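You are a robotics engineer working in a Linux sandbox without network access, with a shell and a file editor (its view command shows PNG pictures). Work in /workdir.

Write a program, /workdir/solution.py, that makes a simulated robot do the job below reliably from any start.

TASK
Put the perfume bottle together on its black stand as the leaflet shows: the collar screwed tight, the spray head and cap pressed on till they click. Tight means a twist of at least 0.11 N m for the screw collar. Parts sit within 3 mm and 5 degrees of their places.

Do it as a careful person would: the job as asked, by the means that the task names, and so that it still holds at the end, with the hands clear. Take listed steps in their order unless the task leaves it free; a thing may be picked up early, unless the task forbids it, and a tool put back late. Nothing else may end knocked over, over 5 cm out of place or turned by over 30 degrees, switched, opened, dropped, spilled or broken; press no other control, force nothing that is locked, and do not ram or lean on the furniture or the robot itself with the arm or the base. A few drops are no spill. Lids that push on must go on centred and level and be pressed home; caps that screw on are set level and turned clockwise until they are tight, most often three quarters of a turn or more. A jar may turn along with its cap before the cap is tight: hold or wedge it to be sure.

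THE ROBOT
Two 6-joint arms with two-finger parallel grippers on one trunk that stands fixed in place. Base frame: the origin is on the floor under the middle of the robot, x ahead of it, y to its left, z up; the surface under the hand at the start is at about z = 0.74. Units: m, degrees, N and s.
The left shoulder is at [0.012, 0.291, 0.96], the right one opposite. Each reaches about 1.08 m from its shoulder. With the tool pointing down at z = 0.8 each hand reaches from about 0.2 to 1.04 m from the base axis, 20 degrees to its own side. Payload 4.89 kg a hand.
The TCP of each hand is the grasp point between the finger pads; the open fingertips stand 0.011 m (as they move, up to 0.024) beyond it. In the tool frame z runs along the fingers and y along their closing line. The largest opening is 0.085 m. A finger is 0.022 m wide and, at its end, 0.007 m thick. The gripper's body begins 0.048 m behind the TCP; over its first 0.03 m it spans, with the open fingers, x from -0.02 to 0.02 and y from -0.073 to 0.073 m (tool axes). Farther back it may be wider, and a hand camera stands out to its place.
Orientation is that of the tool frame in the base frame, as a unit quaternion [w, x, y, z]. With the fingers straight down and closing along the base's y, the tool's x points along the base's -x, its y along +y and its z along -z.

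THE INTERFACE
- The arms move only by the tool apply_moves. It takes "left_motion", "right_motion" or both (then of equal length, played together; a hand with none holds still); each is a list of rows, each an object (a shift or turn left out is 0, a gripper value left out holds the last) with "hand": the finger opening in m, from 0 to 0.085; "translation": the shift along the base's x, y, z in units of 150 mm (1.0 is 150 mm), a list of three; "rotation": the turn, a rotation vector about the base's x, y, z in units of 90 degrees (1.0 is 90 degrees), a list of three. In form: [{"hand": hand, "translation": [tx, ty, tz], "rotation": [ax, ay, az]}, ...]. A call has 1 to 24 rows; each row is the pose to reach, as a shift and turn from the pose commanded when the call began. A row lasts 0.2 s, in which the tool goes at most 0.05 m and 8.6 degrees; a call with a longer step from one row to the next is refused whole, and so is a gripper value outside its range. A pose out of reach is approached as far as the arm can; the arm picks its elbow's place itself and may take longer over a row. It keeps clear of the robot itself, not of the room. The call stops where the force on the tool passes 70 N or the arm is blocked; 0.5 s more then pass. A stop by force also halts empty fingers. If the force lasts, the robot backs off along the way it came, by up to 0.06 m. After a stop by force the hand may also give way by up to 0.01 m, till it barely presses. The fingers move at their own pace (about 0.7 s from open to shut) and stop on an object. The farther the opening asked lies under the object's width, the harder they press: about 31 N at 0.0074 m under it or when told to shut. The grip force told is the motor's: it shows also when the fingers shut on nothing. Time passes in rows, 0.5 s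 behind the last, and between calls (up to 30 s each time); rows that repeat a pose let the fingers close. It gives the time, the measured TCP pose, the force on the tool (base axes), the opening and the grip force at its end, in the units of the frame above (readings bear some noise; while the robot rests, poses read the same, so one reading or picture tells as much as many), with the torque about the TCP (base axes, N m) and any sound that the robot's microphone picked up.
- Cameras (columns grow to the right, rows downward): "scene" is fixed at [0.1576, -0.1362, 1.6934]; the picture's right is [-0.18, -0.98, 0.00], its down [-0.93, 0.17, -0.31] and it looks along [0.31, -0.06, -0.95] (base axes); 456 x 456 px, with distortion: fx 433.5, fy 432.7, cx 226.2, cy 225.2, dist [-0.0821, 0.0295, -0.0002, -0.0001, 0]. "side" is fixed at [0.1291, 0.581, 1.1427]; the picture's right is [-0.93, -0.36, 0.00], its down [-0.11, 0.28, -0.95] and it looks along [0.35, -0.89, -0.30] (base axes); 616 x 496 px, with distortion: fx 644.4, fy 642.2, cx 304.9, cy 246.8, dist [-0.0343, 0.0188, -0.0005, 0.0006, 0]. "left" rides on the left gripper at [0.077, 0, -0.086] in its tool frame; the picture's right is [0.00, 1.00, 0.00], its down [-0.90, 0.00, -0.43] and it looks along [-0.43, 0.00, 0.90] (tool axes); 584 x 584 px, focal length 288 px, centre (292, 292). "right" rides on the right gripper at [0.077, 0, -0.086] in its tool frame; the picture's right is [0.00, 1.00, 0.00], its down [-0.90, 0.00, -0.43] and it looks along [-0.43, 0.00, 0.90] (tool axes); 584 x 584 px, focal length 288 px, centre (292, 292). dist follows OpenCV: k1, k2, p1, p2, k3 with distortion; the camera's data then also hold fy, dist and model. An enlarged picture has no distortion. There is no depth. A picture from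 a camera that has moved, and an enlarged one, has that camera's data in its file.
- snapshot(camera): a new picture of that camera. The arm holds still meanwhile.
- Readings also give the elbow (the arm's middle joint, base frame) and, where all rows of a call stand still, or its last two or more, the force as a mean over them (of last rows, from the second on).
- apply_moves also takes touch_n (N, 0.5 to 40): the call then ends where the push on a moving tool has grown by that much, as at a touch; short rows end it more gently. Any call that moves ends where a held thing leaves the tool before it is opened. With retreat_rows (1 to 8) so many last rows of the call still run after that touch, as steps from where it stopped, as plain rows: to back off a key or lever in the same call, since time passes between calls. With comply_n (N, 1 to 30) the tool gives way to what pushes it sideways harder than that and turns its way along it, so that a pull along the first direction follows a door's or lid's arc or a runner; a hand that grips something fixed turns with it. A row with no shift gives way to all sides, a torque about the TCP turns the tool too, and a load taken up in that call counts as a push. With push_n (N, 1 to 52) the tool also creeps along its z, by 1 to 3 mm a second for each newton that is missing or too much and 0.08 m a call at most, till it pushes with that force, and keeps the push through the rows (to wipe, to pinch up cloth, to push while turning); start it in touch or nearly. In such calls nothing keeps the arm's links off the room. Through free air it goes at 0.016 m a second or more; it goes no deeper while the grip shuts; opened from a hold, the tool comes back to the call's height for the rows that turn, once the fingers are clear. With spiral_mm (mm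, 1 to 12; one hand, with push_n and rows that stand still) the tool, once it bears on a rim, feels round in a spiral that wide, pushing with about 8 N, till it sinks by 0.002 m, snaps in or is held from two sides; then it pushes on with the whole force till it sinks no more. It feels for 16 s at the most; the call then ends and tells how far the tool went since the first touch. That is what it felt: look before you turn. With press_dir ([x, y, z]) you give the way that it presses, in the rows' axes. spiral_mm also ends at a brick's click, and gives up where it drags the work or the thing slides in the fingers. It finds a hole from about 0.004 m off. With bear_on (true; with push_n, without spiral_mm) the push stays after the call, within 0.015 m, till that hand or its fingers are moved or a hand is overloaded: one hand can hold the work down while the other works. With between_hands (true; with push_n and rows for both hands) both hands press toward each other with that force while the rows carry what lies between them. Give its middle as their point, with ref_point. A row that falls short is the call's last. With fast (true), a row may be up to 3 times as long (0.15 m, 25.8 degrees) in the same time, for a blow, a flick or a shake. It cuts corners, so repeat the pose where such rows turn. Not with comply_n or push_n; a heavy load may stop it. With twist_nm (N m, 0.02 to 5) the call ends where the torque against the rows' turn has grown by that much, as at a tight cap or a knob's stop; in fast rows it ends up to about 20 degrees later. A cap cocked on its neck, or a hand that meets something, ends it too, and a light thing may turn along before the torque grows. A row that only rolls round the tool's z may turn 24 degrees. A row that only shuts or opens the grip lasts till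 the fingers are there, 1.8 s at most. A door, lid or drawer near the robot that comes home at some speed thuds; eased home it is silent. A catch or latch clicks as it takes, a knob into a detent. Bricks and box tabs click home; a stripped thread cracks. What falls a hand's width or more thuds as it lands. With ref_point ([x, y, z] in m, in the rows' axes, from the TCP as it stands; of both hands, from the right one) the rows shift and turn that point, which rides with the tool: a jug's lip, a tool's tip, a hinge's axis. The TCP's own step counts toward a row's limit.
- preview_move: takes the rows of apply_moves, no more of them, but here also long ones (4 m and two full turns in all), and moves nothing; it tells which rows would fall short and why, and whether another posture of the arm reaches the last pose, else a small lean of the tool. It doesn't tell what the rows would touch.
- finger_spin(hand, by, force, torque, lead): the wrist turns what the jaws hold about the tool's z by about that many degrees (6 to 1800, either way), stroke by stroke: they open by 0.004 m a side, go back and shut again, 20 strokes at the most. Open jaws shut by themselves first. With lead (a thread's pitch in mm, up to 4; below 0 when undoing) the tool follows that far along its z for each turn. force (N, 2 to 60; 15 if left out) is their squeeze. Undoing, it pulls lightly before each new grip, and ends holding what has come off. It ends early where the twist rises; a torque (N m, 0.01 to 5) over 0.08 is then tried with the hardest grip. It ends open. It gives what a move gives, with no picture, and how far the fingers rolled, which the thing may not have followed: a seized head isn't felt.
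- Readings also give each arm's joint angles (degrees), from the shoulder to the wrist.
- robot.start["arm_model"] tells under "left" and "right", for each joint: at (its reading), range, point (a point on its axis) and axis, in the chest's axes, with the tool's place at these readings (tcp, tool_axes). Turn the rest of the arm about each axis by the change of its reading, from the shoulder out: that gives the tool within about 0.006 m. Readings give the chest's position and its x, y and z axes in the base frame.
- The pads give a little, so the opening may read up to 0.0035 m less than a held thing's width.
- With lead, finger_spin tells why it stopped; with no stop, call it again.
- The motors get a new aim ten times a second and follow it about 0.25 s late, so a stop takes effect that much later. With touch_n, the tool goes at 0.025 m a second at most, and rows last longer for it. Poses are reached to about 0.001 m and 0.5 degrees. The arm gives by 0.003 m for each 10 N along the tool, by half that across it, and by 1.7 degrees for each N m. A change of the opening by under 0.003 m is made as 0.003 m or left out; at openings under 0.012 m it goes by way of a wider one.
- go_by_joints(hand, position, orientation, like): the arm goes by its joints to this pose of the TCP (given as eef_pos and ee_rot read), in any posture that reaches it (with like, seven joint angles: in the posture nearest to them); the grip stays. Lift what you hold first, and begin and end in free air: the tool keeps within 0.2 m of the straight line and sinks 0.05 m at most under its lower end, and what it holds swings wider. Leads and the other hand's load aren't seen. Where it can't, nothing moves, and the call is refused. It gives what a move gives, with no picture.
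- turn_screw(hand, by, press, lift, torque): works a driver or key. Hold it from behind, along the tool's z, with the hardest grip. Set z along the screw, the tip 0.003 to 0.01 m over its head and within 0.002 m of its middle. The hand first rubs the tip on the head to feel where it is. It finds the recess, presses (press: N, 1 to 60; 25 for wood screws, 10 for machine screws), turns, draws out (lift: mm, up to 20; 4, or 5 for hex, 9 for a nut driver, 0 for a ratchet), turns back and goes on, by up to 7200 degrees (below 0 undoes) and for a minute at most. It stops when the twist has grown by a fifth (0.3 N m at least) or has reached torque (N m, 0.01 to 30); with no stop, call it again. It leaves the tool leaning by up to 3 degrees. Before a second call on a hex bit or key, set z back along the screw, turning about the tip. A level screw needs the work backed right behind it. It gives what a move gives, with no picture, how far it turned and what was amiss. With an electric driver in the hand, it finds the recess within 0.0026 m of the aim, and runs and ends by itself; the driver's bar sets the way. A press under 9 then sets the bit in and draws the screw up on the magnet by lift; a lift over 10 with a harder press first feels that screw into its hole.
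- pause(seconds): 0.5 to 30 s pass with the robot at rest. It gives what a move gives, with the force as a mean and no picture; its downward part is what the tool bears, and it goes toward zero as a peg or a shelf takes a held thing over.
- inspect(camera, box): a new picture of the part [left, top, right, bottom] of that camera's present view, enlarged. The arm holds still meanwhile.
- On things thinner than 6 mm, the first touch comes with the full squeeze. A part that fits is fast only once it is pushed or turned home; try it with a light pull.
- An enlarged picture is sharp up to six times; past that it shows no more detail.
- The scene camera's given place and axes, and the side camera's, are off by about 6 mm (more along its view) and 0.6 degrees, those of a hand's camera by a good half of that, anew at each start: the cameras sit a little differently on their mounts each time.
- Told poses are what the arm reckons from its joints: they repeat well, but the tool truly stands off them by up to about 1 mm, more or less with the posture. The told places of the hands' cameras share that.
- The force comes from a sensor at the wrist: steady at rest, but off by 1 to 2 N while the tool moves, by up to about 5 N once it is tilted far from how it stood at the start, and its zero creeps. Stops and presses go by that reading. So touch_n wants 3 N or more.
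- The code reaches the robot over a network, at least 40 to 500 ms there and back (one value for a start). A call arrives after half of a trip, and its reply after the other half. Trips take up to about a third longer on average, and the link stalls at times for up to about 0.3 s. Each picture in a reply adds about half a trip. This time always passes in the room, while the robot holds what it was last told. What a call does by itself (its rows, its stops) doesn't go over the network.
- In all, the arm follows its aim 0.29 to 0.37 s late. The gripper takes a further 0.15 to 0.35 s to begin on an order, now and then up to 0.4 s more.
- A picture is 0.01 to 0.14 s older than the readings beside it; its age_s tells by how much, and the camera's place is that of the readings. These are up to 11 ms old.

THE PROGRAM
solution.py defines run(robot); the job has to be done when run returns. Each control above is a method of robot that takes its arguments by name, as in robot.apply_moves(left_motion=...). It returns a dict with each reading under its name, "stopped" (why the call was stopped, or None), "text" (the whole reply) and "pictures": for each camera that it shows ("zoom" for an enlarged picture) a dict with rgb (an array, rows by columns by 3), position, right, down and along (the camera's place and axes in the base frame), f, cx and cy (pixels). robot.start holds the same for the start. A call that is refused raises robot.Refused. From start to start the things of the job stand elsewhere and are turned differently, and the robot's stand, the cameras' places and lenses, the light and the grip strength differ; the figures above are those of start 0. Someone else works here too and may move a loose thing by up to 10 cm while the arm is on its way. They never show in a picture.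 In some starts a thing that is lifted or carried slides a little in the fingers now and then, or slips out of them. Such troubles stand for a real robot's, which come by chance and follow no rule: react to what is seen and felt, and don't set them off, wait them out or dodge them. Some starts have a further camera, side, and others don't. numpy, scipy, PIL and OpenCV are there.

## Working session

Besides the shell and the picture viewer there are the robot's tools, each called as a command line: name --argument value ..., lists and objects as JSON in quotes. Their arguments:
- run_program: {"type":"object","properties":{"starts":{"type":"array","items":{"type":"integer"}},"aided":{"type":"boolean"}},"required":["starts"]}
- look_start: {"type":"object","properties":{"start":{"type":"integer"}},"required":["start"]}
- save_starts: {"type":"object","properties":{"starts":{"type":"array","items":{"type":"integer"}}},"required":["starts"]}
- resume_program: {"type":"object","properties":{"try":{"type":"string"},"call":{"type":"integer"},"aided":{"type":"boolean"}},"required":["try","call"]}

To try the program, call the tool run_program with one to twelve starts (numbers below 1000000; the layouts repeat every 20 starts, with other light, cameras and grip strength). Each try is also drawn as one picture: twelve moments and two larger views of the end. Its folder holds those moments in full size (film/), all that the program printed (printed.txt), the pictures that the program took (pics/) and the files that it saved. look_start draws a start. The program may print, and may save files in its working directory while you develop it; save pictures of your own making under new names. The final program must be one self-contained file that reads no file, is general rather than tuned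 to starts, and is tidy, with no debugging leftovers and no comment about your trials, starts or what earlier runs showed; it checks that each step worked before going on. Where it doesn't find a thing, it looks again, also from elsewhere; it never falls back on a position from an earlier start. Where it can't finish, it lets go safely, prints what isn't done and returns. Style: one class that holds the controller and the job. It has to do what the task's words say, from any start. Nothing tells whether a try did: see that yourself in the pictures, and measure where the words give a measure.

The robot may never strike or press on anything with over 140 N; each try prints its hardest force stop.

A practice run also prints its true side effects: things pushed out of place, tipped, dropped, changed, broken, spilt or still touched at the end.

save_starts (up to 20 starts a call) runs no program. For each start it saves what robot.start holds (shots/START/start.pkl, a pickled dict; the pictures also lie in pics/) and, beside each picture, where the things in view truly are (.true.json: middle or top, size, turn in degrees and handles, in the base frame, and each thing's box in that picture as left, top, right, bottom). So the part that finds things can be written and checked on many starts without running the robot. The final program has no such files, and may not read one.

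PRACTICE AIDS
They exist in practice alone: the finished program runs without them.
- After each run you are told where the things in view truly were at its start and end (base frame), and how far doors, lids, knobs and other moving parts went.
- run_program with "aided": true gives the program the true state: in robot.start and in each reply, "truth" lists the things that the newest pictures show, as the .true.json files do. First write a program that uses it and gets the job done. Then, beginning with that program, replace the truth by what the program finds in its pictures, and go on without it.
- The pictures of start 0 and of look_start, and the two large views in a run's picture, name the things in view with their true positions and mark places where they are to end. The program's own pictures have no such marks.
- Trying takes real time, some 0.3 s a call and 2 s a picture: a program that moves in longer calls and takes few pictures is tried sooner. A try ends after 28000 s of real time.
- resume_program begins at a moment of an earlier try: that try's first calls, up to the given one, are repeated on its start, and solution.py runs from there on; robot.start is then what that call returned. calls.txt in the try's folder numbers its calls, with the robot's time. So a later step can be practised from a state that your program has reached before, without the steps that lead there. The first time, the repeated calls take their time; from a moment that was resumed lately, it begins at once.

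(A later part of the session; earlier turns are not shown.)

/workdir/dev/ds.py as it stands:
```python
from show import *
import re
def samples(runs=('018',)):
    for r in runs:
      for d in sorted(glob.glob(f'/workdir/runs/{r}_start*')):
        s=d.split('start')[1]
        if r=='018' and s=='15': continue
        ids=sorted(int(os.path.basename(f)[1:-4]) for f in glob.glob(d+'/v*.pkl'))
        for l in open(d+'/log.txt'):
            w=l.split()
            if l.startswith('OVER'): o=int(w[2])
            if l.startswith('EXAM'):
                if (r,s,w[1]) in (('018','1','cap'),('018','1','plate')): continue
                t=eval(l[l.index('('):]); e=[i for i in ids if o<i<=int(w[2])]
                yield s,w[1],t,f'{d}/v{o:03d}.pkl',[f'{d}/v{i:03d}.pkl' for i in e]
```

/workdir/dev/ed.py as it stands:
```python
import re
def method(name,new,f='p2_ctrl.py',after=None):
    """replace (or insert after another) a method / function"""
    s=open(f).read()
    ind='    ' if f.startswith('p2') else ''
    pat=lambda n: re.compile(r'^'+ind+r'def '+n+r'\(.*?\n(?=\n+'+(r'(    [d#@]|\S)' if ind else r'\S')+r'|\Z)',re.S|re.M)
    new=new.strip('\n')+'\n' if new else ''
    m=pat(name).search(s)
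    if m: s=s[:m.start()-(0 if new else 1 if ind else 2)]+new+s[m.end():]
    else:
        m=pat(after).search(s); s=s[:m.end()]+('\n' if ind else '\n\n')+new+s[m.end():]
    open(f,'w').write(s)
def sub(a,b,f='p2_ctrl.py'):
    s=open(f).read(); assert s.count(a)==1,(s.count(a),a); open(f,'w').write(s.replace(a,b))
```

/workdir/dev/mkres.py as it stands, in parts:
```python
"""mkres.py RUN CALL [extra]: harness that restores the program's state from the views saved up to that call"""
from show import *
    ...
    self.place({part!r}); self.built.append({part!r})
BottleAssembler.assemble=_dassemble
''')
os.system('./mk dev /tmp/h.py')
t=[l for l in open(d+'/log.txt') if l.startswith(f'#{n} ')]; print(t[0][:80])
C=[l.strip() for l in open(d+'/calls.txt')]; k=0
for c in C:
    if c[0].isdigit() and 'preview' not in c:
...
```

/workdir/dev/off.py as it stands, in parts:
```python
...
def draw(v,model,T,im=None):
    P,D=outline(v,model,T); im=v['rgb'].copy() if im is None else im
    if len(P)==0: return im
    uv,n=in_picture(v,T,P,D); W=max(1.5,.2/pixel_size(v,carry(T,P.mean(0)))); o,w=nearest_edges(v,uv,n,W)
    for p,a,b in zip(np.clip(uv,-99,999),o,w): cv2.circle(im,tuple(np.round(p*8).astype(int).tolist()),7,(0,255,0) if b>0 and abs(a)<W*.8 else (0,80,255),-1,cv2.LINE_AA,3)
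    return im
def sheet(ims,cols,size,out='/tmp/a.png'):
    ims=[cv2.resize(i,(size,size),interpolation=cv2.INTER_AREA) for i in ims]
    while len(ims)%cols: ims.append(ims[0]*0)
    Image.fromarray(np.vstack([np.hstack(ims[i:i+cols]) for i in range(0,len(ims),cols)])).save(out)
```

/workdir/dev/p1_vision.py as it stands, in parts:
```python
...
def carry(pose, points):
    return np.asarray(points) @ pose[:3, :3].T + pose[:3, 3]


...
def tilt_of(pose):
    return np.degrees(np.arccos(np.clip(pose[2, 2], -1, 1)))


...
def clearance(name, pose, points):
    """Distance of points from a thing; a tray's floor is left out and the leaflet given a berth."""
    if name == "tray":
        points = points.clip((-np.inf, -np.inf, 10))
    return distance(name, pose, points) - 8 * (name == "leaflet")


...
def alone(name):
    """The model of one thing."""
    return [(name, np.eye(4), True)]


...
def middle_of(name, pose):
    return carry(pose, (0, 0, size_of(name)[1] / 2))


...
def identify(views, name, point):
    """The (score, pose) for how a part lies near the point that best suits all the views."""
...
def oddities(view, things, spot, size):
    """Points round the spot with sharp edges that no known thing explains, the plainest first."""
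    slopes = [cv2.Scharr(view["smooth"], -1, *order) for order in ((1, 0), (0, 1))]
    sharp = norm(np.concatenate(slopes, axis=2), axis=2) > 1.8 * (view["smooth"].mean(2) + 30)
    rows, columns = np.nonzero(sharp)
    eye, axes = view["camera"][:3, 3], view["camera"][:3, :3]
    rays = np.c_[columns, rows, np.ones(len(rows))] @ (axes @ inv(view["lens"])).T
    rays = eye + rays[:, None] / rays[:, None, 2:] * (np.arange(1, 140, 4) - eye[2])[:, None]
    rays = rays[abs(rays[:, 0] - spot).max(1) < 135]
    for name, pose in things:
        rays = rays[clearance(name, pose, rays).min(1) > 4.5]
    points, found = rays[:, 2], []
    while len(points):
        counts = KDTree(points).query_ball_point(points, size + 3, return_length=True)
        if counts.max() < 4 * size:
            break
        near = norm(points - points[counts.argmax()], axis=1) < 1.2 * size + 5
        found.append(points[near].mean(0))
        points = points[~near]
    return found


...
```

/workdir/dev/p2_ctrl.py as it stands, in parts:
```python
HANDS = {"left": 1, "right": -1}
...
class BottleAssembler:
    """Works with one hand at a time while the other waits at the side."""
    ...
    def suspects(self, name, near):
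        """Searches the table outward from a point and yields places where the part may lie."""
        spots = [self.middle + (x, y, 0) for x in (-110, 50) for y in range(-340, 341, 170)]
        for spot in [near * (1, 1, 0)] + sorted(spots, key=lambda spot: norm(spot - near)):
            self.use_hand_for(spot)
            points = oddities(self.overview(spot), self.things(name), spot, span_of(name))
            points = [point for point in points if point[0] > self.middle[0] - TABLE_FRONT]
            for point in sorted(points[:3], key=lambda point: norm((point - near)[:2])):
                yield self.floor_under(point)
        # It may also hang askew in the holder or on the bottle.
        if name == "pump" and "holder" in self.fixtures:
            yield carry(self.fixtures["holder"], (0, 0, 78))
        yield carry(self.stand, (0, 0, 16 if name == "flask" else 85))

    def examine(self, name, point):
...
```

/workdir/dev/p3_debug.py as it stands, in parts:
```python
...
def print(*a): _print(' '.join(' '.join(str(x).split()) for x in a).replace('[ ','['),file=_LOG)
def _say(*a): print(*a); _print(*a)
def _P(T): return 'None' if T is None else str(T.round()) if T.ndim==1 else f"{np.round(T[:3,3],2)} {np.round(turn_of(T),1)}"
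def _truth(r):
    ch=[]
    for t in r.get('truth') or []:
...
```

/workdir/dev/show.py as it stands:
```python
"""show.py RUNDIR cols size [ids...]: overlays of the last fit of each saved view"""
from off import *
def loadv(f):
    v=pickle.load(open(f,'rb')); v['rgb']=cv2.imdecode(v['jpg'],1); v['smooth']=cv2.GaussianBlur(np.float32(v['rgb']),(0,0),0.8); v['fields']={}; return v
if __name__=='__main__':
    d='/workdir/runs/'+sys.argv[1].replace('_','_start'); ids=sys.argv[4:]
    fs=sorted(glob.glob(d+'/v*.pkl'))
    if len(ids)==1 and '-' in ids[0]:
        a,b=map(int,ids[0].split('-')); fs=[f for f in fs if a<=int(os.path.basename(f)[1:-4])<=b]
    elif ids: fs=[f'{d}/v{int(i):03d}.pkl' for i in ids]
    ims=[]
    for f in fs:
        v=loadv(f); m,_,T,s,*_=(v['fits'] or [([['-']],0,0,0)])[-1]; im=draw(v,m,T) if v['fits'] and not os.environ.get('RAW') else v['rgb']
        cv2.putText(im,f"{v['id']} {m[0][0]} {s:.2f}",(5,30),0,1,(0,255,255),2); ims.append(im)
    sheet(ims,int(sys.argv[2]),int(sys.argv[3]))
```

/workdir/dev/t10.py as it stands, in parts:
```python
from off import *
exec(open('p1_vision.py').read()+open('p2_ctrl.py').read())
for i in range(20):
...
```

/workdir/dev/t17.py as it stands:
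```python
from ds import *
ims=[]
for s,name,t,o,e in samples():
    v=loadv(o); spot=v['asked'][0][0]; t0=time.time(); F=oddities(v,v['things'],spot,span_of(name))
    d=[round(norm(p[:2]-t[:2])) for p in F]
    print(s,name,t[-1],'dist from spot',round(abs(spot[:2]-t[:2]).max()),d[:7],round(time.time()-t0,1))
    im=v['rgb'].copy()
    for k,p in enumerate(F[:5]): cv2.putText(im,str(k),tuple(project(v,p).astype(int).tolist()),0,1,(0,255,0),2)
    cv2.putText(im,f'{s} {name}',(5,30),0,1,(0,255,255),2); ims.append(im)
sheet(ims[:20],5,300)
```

resume_program --try "024_start11" --call 589 --aided true

```text
start 11: the program crashed; ended at 1345 s after 0 calls; force stops 0; side effects: none; picture: runs/025_start11/film.png
truly, at the start (base frame, m): perfume stand middle [0.465, 0.042, 0.75], turned -94.0 degrees; glass flask middle [0.439, 0.303, 0.788], turned -94.0 degrees; lacquer sleeve middle [0.517, 0.297, 0.774], turned -94.0 degrees; square shoulder plate middle [0.516, -0.108, 0.756], turned -92.0 degrees; neck seal middle [0.432, 0.208, 0.752], turned -94.0 degrees; pump with its dip tube middle [0.51, 0.202, 0.801], turned -94.0 degrees; neck band middle [0.417, -0.303, 0.743], turned -167.0 degrees; screw collar middle [0.434, -0.093, 0.754], turned -92.0 degrees; spray head middle [0.432, -0.148, 0.75], turned -92.0 degrees; round perfume cap middle [0.513, -0.194, 0.764], turned -92.0 degrees; trim tray middle [0.474, -0.145, 0.747], turned -92.0 degrees; bottle tray middle [0.474, 0.255, 0.787], turned -94.0 degrees; perfume leaflet middle [0.691, 0.077, 0.873], turned -91.0 degrees; purple pyjama top middle [0.854, -0.335, 0.784], its own corners (two of the hem, then the upper outer ends) [[0.948, -0.326, 0.743], [0.844, -0.355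, 0.742], [0.933, -0.206, 0.752], [0.923, -0.394, 0.741]], the middle of its top edge [0.743, -0.305, 0.744], 12% lying open
truly, at the end (base frame, m): perfume stand middle [0.465, 0.042, 0.75], turned -96.0 degrees; glass flask middle [0.465, 0.042, 0.792], turned -98.0 degrees; lacquer sleeve middle [0.465, 0.042, 0.79], turned -97.0 degrees; square shoulder plate middle [0.465, 0.043, 0.822], turned -96.0 degrees; neck seal middle [0.465, 0.042, 0.836], turned -101.0 degrees; pump with its dip tube middle [0.465, 0.042, 0.809], turned -104.0 degrees; neck band middle [0.465, 0.038, 0.845], turned 97.0 degrees; screw collar middle [0.465, 0.042, 0.837], turned 4.0 degrees; spray head middle [0.432, -0.148, 0.75], turned -92.0 degrees; round perfume cap middle [0.513, -0.194, 0.764], turned -92.0 degrees; trim tray middle [0.474, -0.145, 0.747], turned -92.0 degrees; bottle tray middle [0.474, 0.255, 0.787], turned -94.0 degrees; perfume leaflet middle [0.691, 0.077, 0.873], turned -91.0 degrees
Traceback (most recent call last):
  File "solution.py", line 1362, in run
    try: _run(robot)
         ~~~~^^^^^^^
  File "solution.py", line 1282, in run
    BottleAssembler(robot).work()
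    ~~~~~~~~~~~~~~~^^^^^^^
  File "solution.py", line 631, in __init__
    view = make_view(robot.start["pictures"][hand], TABLE)
                     ~~~~~~~~~~~~~~~~~~~~~~~^^^^^^
KeyError: 'left'

Traceback (most recent call last):
  File "solution.py", line 1364, in run
    _print('calls',_G['n'],'built',len(_G['job'].built)-1)
                                       ~~^^^^^^^
KeyError: 'job'
```

```bash
cd /workdir/dev; python - <<'EOF'
s=open('mkres.py').read()
s=s.replace("BottleAssembler.assemble=_dassemble\n","""BottleAssembler.assemble=_dassemble
_init=BottleAssembler.__init__
def _dinit(self,robot):
    robot.start.update(robot.pause(seconds=0.5)); robot.start['pictures']={{h:robot.snapshot(camera=h)['pictures'][h] for h in HANDS}}; _init(self,robot)
BottleAssembler.__init__=_dinit
""")
open('mkres.py','w').write(s)
EOF
python mkres.py 024_11 571 >/dev/null
```

```text
(no output)
```

resume_program --try "024_start11" --call 589 --aided true

```text
start 11: the program ran to its end; ended at 1803 s after 181 calls; force stops 0; side effects: none; picture: runs/026_start11/film.png
truly, at the start (base frame, m): perfume stand middle [0.465, 0.042, 0.75], turned -94.0 degrees; glass flask middle [0.439, 0.303, 0.788], turned -94.0 degrees; lacquer sleeve middle [0.517, 0.297, 0.774], turned -94.0 degrees; square shoulder plate middle [0.516, -0.108, 0.756], turned -92.0 degrees; neck seal middle [0.432, 0.208, 0.752], turned -94.0 degrees; pump with its dip tube middle [0.51, 0.202, 0.801], turned -94.0 degrees; neck band middle [0.417, -0.303, 0.743], turned -167.0 degrees; screw collar middle [0.434, -0.093, 0.754], turned -92.0 degrees; spray head middle [0.432, -0.148, 0.75], turned -92.0 degrees; round perfume cap middle [0.513, -0.194, 0.764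], turned -92.0 degrees; trim tray middle [0.474, -0.145, 0.747], turned -92.0 degrees; bottle tray middle [0.474, 0.255, 0.787], turned -94.0 degrees; perfume leaflet middle [0.691, 0.077, 0.873], turned -91.0 degrees; purple pyjama top middle [0.854, -0.335, 0.784], its own corners (two of the hem, then the upper outer ends) [[0.948, -0.326, 0.743], [0.844, -0.355, 0.742], [0.933, -0.206, 0.752], [0.923, -0.394, 0.741]], the middle of its top edge [0.743, -0.305, 0.744], 12% lying open
truly, at the end (base frame, m): perfume stand middle [0.465, 0.042, 0.75], turned -96.0 degrees; lacquer sleeve middle [0.465, 0.042, 0.79], turned -97.0 degrees; square shoulder plate middle [0.465, 0.043, 0.822], turned -96.0 degrees; pump with its dip tube middle [0.465, 0.042, 0.809], turned -104.0 degrees; neck band middle [0.465, 0.038, 0.845], turned 97.0 degrees; screw collar middle [0.465, 0.042, 0.837], turned 4.0 degrees; spray head middle [0.432, -0.148, 0.75], turned -92.0 degrees; round perfume cap middle [0.513, -0.194, 0.764], turned -92.0 degrees; blue lead middle [0.574, -0.557, 0.742]; bottle tray middle [0.474, 0.255, 0.787], turned -94.0 degrees; trim tray middle [0.474, -0.145, 0.747], turned -92.0 degrees; blue plug middle [0.679, -0.521, 0.745], turned -89.0 degrees; blue plug middle [0.679, -0.589, 0.744], turned -89.0 degrees
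calls 178 built 6
```

```bash
cd /workdir/dev; ./sm 026; python mkres.py 024_8 323
```

```text
026_start11 178 ex0.29/67 ex0.32/90 ex0.26/61 ex0.25/70 ex0.29/60 ex0.30/87 ex0.35/89 ex0.36/59 ex0.35/84 ex0.31/85 ex0.36/81 ex0.33/67 ex0.28/88 ex0.35/59 ex0.34/60 ex0.35/36 trace raise RuntimeError(f"the {name} was not found") RuntimeError: the band was not found Not done: band, head, cap.
1380 ../solution.py
#323 inspect left 

resume at 332 708.2 s inspect
```

```bash
cd /workdir/dev; grep ">> examine" ../runs/026_start11/log.txt | cut -c16-60 | tr '\n' ';'; python - <<'EOF'
from show import *
fs=sorted(glob.glob('/workdir/runs/026_start11/v*.pkl'))
V=[loadv(f) for f in fs[-3:]]; s,P=identify(V,'band',V[0]['asked'][0][0]); print(s,middle_of('band',P),tilt_of(P))
W=[loadv(f) for f in fs[-7:-3]]
sheet([draw(v,alone('band'),P) for v in V]+[w['rgb'] for w in W[:3]],3,420)
EOF
```

```text
 0.29 mid[428.1 49.3 18.9] tilt 67 ; 0.32 mid[419.2 -49.8 17.2] tilt 90 ; 0.26 mid[513.2 -59.9 16.9] tilt 61 ; 0.25 mid[431.8 54.5 18.3] tilt 70 ; 0.29 mid[415.4 -42.8 17.6] tilt 60 ; 0.30 mid[382.1 186.5 19.1] tilt 87 ; 0.35 mid[456.2 -46. 16.5] tilt 89 ; 0.36 mid[503.3 -46.2 17.9] tilt 59 ; 0.35 mid[382.6 231.1 19. ] tilt 84 ; 0.31 mid[385.4 275.2 20.2] tilt 85 ; 0.36 mid[388.5 323.3 17.4] tilt 81 ; 0.33 mid[378.9 -203.3 18. ] tilt 67 ; 0.28 mid[412.7 357.9 17. ] tilt 88 ; 0.35 mid[461.9 355.8 17.9] tilt 59 ; 0.34 mid[504.3 352.6 17.6] tilt 60 ; 0.35 mid[466.5 41.4 99.4] tilt 36 ;0.6100048769211798 [465.21777877  38.06824741 104.86639759] 41.51665752100932
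```

View /tmp/a.png

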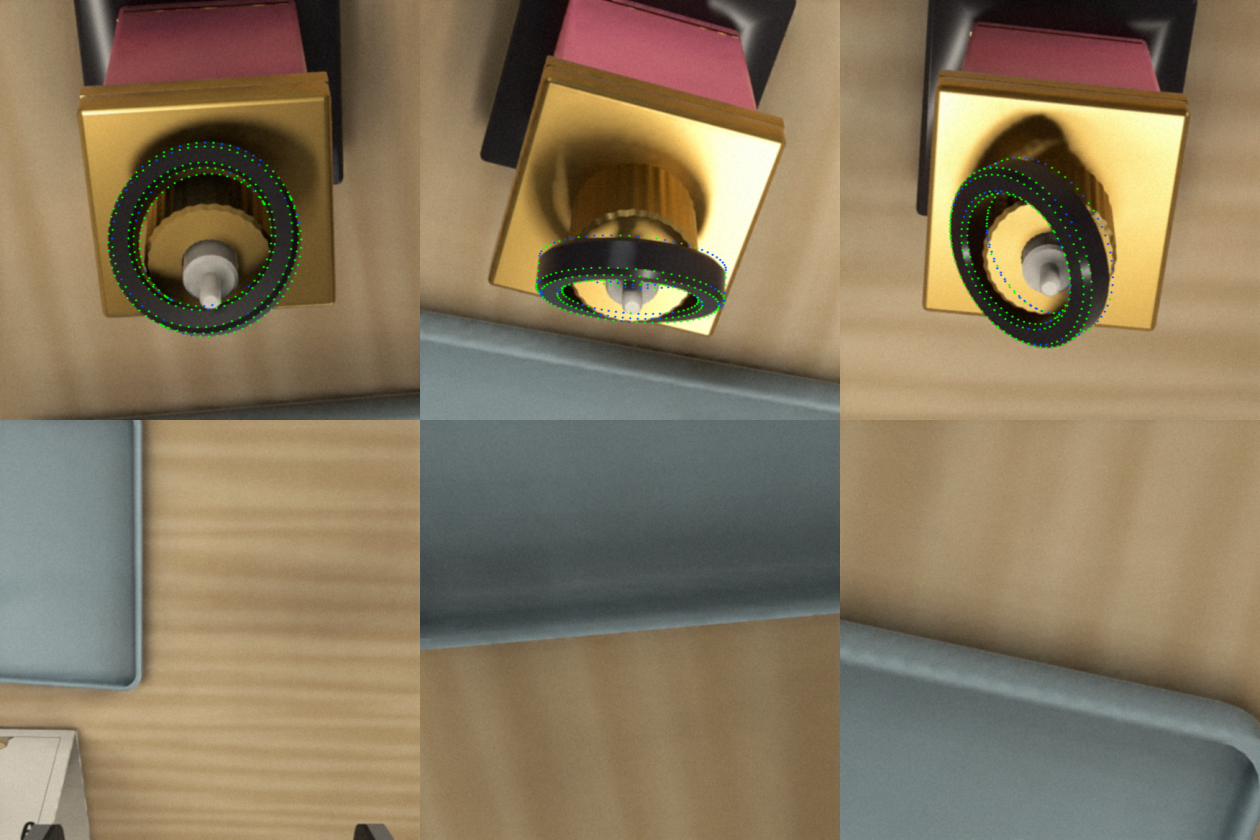

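```bash
cd /workdir/dev; python t17.py > /tmp/o1.txt; cat > /tmp/e.py <<'EOF'
from ed import *
V='p1_vision.py'
sub('''        yield carry(self.stand, (0, 0, 16 if name == "flask" else 85))
''','''        for height in (16, 8) if name == "flask" else (90, 80, 100):
            yield carry(self.stand, (0, 0, height))
''')
sub('''    for name, pose in things:
        rays = rays[clearance(name, pose, rays).min(1) > 4.5]
''','''    for name, pose in things:
        shadow = 5 * (rays[..., 2] < 3)
        rays = rays[(clearance(name, pose, rays) > 4.5 + shadow).all(1)]
''',V)
EOF
PYTHONPATH=. python /tmp/e.py; python t17.py > /tmp/o2.txt; paste -d'|' <(sed -E 's/dist from spot //; s/\] .*//' /tmp/o1.txt) <(sed -E 's/.*\[//; s/\] .*//' /tmp/o2.txt) | tr -d , | tr '\n' ';'; python mkres.py 024_8 323
```

```text
1 seal 180 4 [2 130 90|;1 pump 99 41 [25 110|27;1 sleeve 90 24 [105 3|149;1 flask 76 83 [77 90 154 21|21;1 head 90 29 [3 66 20 126 90 53 101|;1 band 164 115 [8 310 256 251|8;2 seal 61 21 [33 4 137 69 122|;2 pump 100 31 [11 103 92 128 129 182|122 104 25 180;2 sleeve 90 112 [11 126 80 122 175 235|11 116 188 68 243 120;2 flask 90 54 [84 124 2|139;2 head 90 32 [2 29 61 122 117 58 47|;2 band 147 7 [11 31 38 59 124 80 86|;2 cap 81 45 [18 162 165 27 56 41|162 165;2 plate 8 9 [52 26 115 139 131 98 168|115 139 131 16 168;4 seal 90 65 [50 3|;4 pump 93 26 [22|;4 sleeve 107 52 [35 34 205|;4 flask 79 47 [129 8|173 34;4 head 0 63 [4 99 175 139 81 99 117|;4 band 53 13 [8 50 63 126 20 87 52|;4 cap 90 162 [123 124 179 96 239|;4 plate 7 12 [7 123 61 81 57|;6 seal 61 73 [1 67 134 128|;6 sleeve 90 61 [16 135 24|132;6 flask 90 84 [135 28 139|25 139;6 head 90 41 [3 106 115 68 117 143 110|3 110;6 band 180 125 [13 154 67 164|13 67;6 collar 0 43 [3 189 153|189 153;6 cap 0 21 [8 52|;6 plate 180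 92 [132 9 167 149 95|170 32;9 seal 0 18 [4 24 65 134 51|;9 pump 86 29 [14|;9 sleeve 0 161 [230 33|33;9 flask 90 33 [85 12|;9 head 90 30 [1 77 66 103|;9 band 0 102 [4 104 160|4;9 plate 167 62 [5 135 120|6;1382 ../solution.py
#323 inspect left 

resume at 332 708.2 s inspect
```

resume_program --try "024_start8" --call 332 --aided true

```text
start 8: the program ran to its end; ended at 984 s after 82 calls; force stops 0; side effects: none; picture: runs/027_start8/film.png
truly, at the start (base frame, m): perfume stand middle [0.611, -0.001, 0.75], turned -58.0 degrees; glass flask middle [0.505, 0.299, 0.788], turned -86.0 degrees; lacquer sleeve middle [0.583, 0.304, 0.774], turned -86.0 degrees; square shoulder plate middle [0.617, -0.148, 0.756], turned -84.0 degrees; neck seal middle [0.511, 0.205, 0.752], turned -86.0 degrees; pump with its dip tube middle [0.589, 0.209, 0.801], turned -86.0 degrees; neck band middle [0.547, -0.249, 0.747], turned -84.0 degrees; screw collar middle [0.534, -0.144, 0.754], turned -84.0 degrees; spray head middle [0.54, -0.199, 0.75], turned -84.0 degrees; round perfume cap middle [0.626, -0.234, 0.764], turned -84.0 degrees; bottle tray middle [0.546, 0.257, 0.787], turned -86.0 degrees; trim tray middle [0.581, -0.19, 0.747], turned -84.0 degrees; perfume leaflet middle [0.79, 0.098, 0.873], turned -81.0 degrees; blue lead middle [0.744, -0.578, 0.742]; blue plug middle [0.844, -0.531, 0.745], turned -83.0 degrees; purple pyjama top middle [0.998, -0.328, 0.784], its own corners (two of the hem, then the upper outer ends) [[1.091, -0.309, 0.743], [0.99, -0.348, 0.742], [1.063, -0.19, 0.752], [1.074, -0.379, 0.741]], the middle of its top edge [0.885, -0.31, 0.744], 12% lying open
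truly, at the end (base frame, m): perfume stand middle [0.611, -0.001, 0.75], turned -58.0 degrees; glass flask middle [0.611, -0.001, 0.792], turned -58.0 degrees; lacquer sleeve middle [0.611, 0.0, 0.79], turned 32.0 degrees; square shoulder plate middle [0.611, 0.0, 0.822], turned -58.0 degrees; neck seal middle [0.611, -0.001, 0.837], turned 134.0 degrees; pump with its dip tube middle [0.61, 0.209, 0.868], turned 10.0 degrees; neck band middle [0.547, -0.249, 0.747], turned -84.0 degrees; screw collar middle [0.534, -0.144, 0.754], turned -84.0 degrees; spray head middle [0.54, -0.199, 0.75], turned -84.0 degrees; round perfume cap middle [0.626, -0.234, 0.764], turned -84.0 degrees; bottle tray middle [0.546, 0.257, 0.787], turned -86.0 degrees; trim tray middle [0.581, -0.19, 0.747], turned -84.0 degrees; blue lead middle [0.744, -0.578, 0.742]; blue plug middle [0.844, -0.531, 0.745], turned -83.0 degrees
calls 79 built 4
```

```bash
cd /workdir/dev; ./sm 027; python mkres.py 024_11 571
```

```text
027_start8 79 ex0.00/40 ex0.00/43 ex0.24/41 ex0.29/20 ex0.30/21 ex0.00/34 trace raise RuntimeError(f"the {name} was not found") RuntimeError: the pump was not found Not done: pump, collar, band, head, cap.
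1382 ../solution.py
#571 inspect right 

resume at 589 1344.4 s inspect
```

resume_program --try "024_start11" --call 589 --aided true

```text
start 11: the program ran to its end; ended at 1520 s after 91 calls; force stops 0; side effects: none; picture: runs/028_start11/film.png
truly, at the start (base frame, m): perfume stand middle [0.465, 0.042, 0.75], turned -94.0 degrees; glass flask middle [0.439, 0.303, 0.788], turned -94.0 degrees; lacquer sleeve middle [0.517, 0.297, 0.774], turned -94.0 degrees; square shoulder plate middle [0.516, -0.108, 0.756], turned -92.0 degrees; neck seal middle [0.432, 0.208, 0.752], turned -94.0 degrees; pump with its dip tube middle [0.51, 0.202, 0.801], turned -94.0 degrees; neck band middle [0.417, -0.303, 0.743], turned -167.0 degrees; screw collar middle [0.434, -0.093, 0.754], turned -92.0 degrees; spray head middle [0.432, -0.148, 0.75], turned -92.0 degrees; round perfume cap middle [0.513, -0.194, 0.764], turned -92.0 degrees; trim tray middle [0.474, -0.145, 0.747], turned -92.0 degrees; bottle tray middle [0.474, 0.255, 0.787], turned -94.0 degrees; perfume leaflet middle [0.691, 0.077, 0.873], turned -91.0 degrees; purple pyjama top middle [0.854, -0.335, 0.784], its own corners (two of the hem, then the upper outer ends) [[0.948, -0.326, 0.743], [0.844, -0.355, 0.742], [0.933, -0.206, 0.752], [0.923, -0.394, 0.741]], the middle of its top edge [0.743, -0.305, 0.744], 12% lying open
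truly, at the end (base frame, m): perfume stand middle [0.465, 0.042, 0.75], turned -96.0 degrees; lacquer sleeve middle [0.465, 0.042, 0.79], turned -97.0 degrees; square shoulder plate middle [0.465, 0.043, 0.822], turned -96.0 degrees; pump with its dip tube middle [0.465, 0.042, 0.809], turned -104.0 degrees; neck band middle [0.466, 0.042, 0.831], turned 90.0 degrees; screw collar middle [0.465, 0.042, 0.837], turned 4.0 degrees; spray head middle [0.432, -0.148, 0.75], turned -92.0 degrees; round perfume cap middle [0.513, -0.194, 0.764], turned -92.0 degrees; blue lead middle [0.574, -0.557, 0.742]; bottle tray middle [0.474, 0.255, 0.787], turned -94.0 degrees; trim tray middle [0.474, -0.145, 0.747], turned -92.0 degrees; blue plug middle [0.679, -0.521, 0.745], turned -89.0 degrees; blue plug middle [0.679, -0.589, 0.744], turned -89.0 degrees
calls 86 built 7
```

```bash
cd /workdir/dev; ./sm 028
```

```text
028_start11 86 ex0.00/82 ex0.56/42 (true 138) rearr:band#56 ex0.61/0 (true 180) Not done: head, cap.
```

```bash
cd /workdir/dev; sed -i 's/- 8 \* (name == "leaflet")/- 5 * (name == "leaflet")/' p1_vision.py; python t17.py > /tmp/o2.txt; sed -E 's/dist from spot //; s/\] .*//' /tmp/o2.txt | tr -d , | tr '\n' ';'; ./lg 027_8 30 80 | grep -E "inspect|>>" | cut -c1-60 | tr '\n' ' '; python - <<'EOF'
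from show import *
fs=sorted(glob.glob('/workdir/runs/027_start8/v*.pkl'))
V=[loadv(f) for f in fs[-12:-9]]; s,P=identify(V,'pump',V[0]['asked'][0][0]); print(s,middle_of('pump',P),tilt_of(P))
sheet([draw(v,alone('pump'),P) for v in V],3,420)
EOF
grep -o "pump([^)]*)" ../runs/027_start8/log.txt | tail -1
```

```text
1 seal 180 4 [;1 pump 99 41 [27;1 sleeve 90 24 [149;1 flask 76 83 [21;1 head 90 29 [;1 band 164 115 [8;2 seal 61 21 [;2 pump 100 31 [103 128 25 182;2 sleeve 90 112 [11 185 113 68 243;2 flask 90 54 [139;2 head 90 32 [;2 band 147 7 [;2 cap 81 45 [162 165;2 plate 8 9 [115 139 131 16 168;4 seal 90 65 [;4 pump 93 26 [;4 sleeve 107 52 [;4 flask 79 47 [173 34;4 head 0 63 [;4 band 53 13 [;4 cap 90 162 [;4 plate 7 12 [;6 seal 61 73 [;6 sleeve 90 61 [134;6 flask 90 84 [24 139;6 head 90 41 [3 110;6 band 180 125 [13 67;6 collar 0 43 [189 153;6 cap 0 21 [;6 plate 180 92 [10 170;9 seal 0 18 [;9 pump 86 29 [;9 sleeve 0 161 [33;9 flask 90 33 [;9 head 90 30 [;9 band 0 102 [4;9 plate 167 62 [6;#32 inspect right  #35 inspect right  >> examine pump 0.00 mid[328.3 -367.5 38.7] tilt 40  #38 inspect right  #41 inspect right  #44 inspect right  >> examine pump 0.00 mid[338.8 -429.8 38. ] tilt 43  #48 inspect left  #50 inspect left  #52 inspect left  #54 inspect left  #56 inspect left  >> examine pump 0.24 mid[579.4 178. 122. ] tilt 41  #59 inspect left  #61 inspect left  #63 inspect left  >> examine pump 0.29 mid[590.6 -0.4 137.7] tilt 20  #65 inspect left  #67 inspect left  #69 inspect left  >> examine pump 0.30 mid[593.7 -1.1 128.1] tilt 21  #72 inspect left  #74 inspect left  #76 inspect left  >> examine pump 0.00 mid[650.9 -37.2 141.5] tilt 34  0.24196558399956244 [579.365372   177.94927453 121.89254346] 41.16497795354123
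pump(610,209,79,177,10,29)
```

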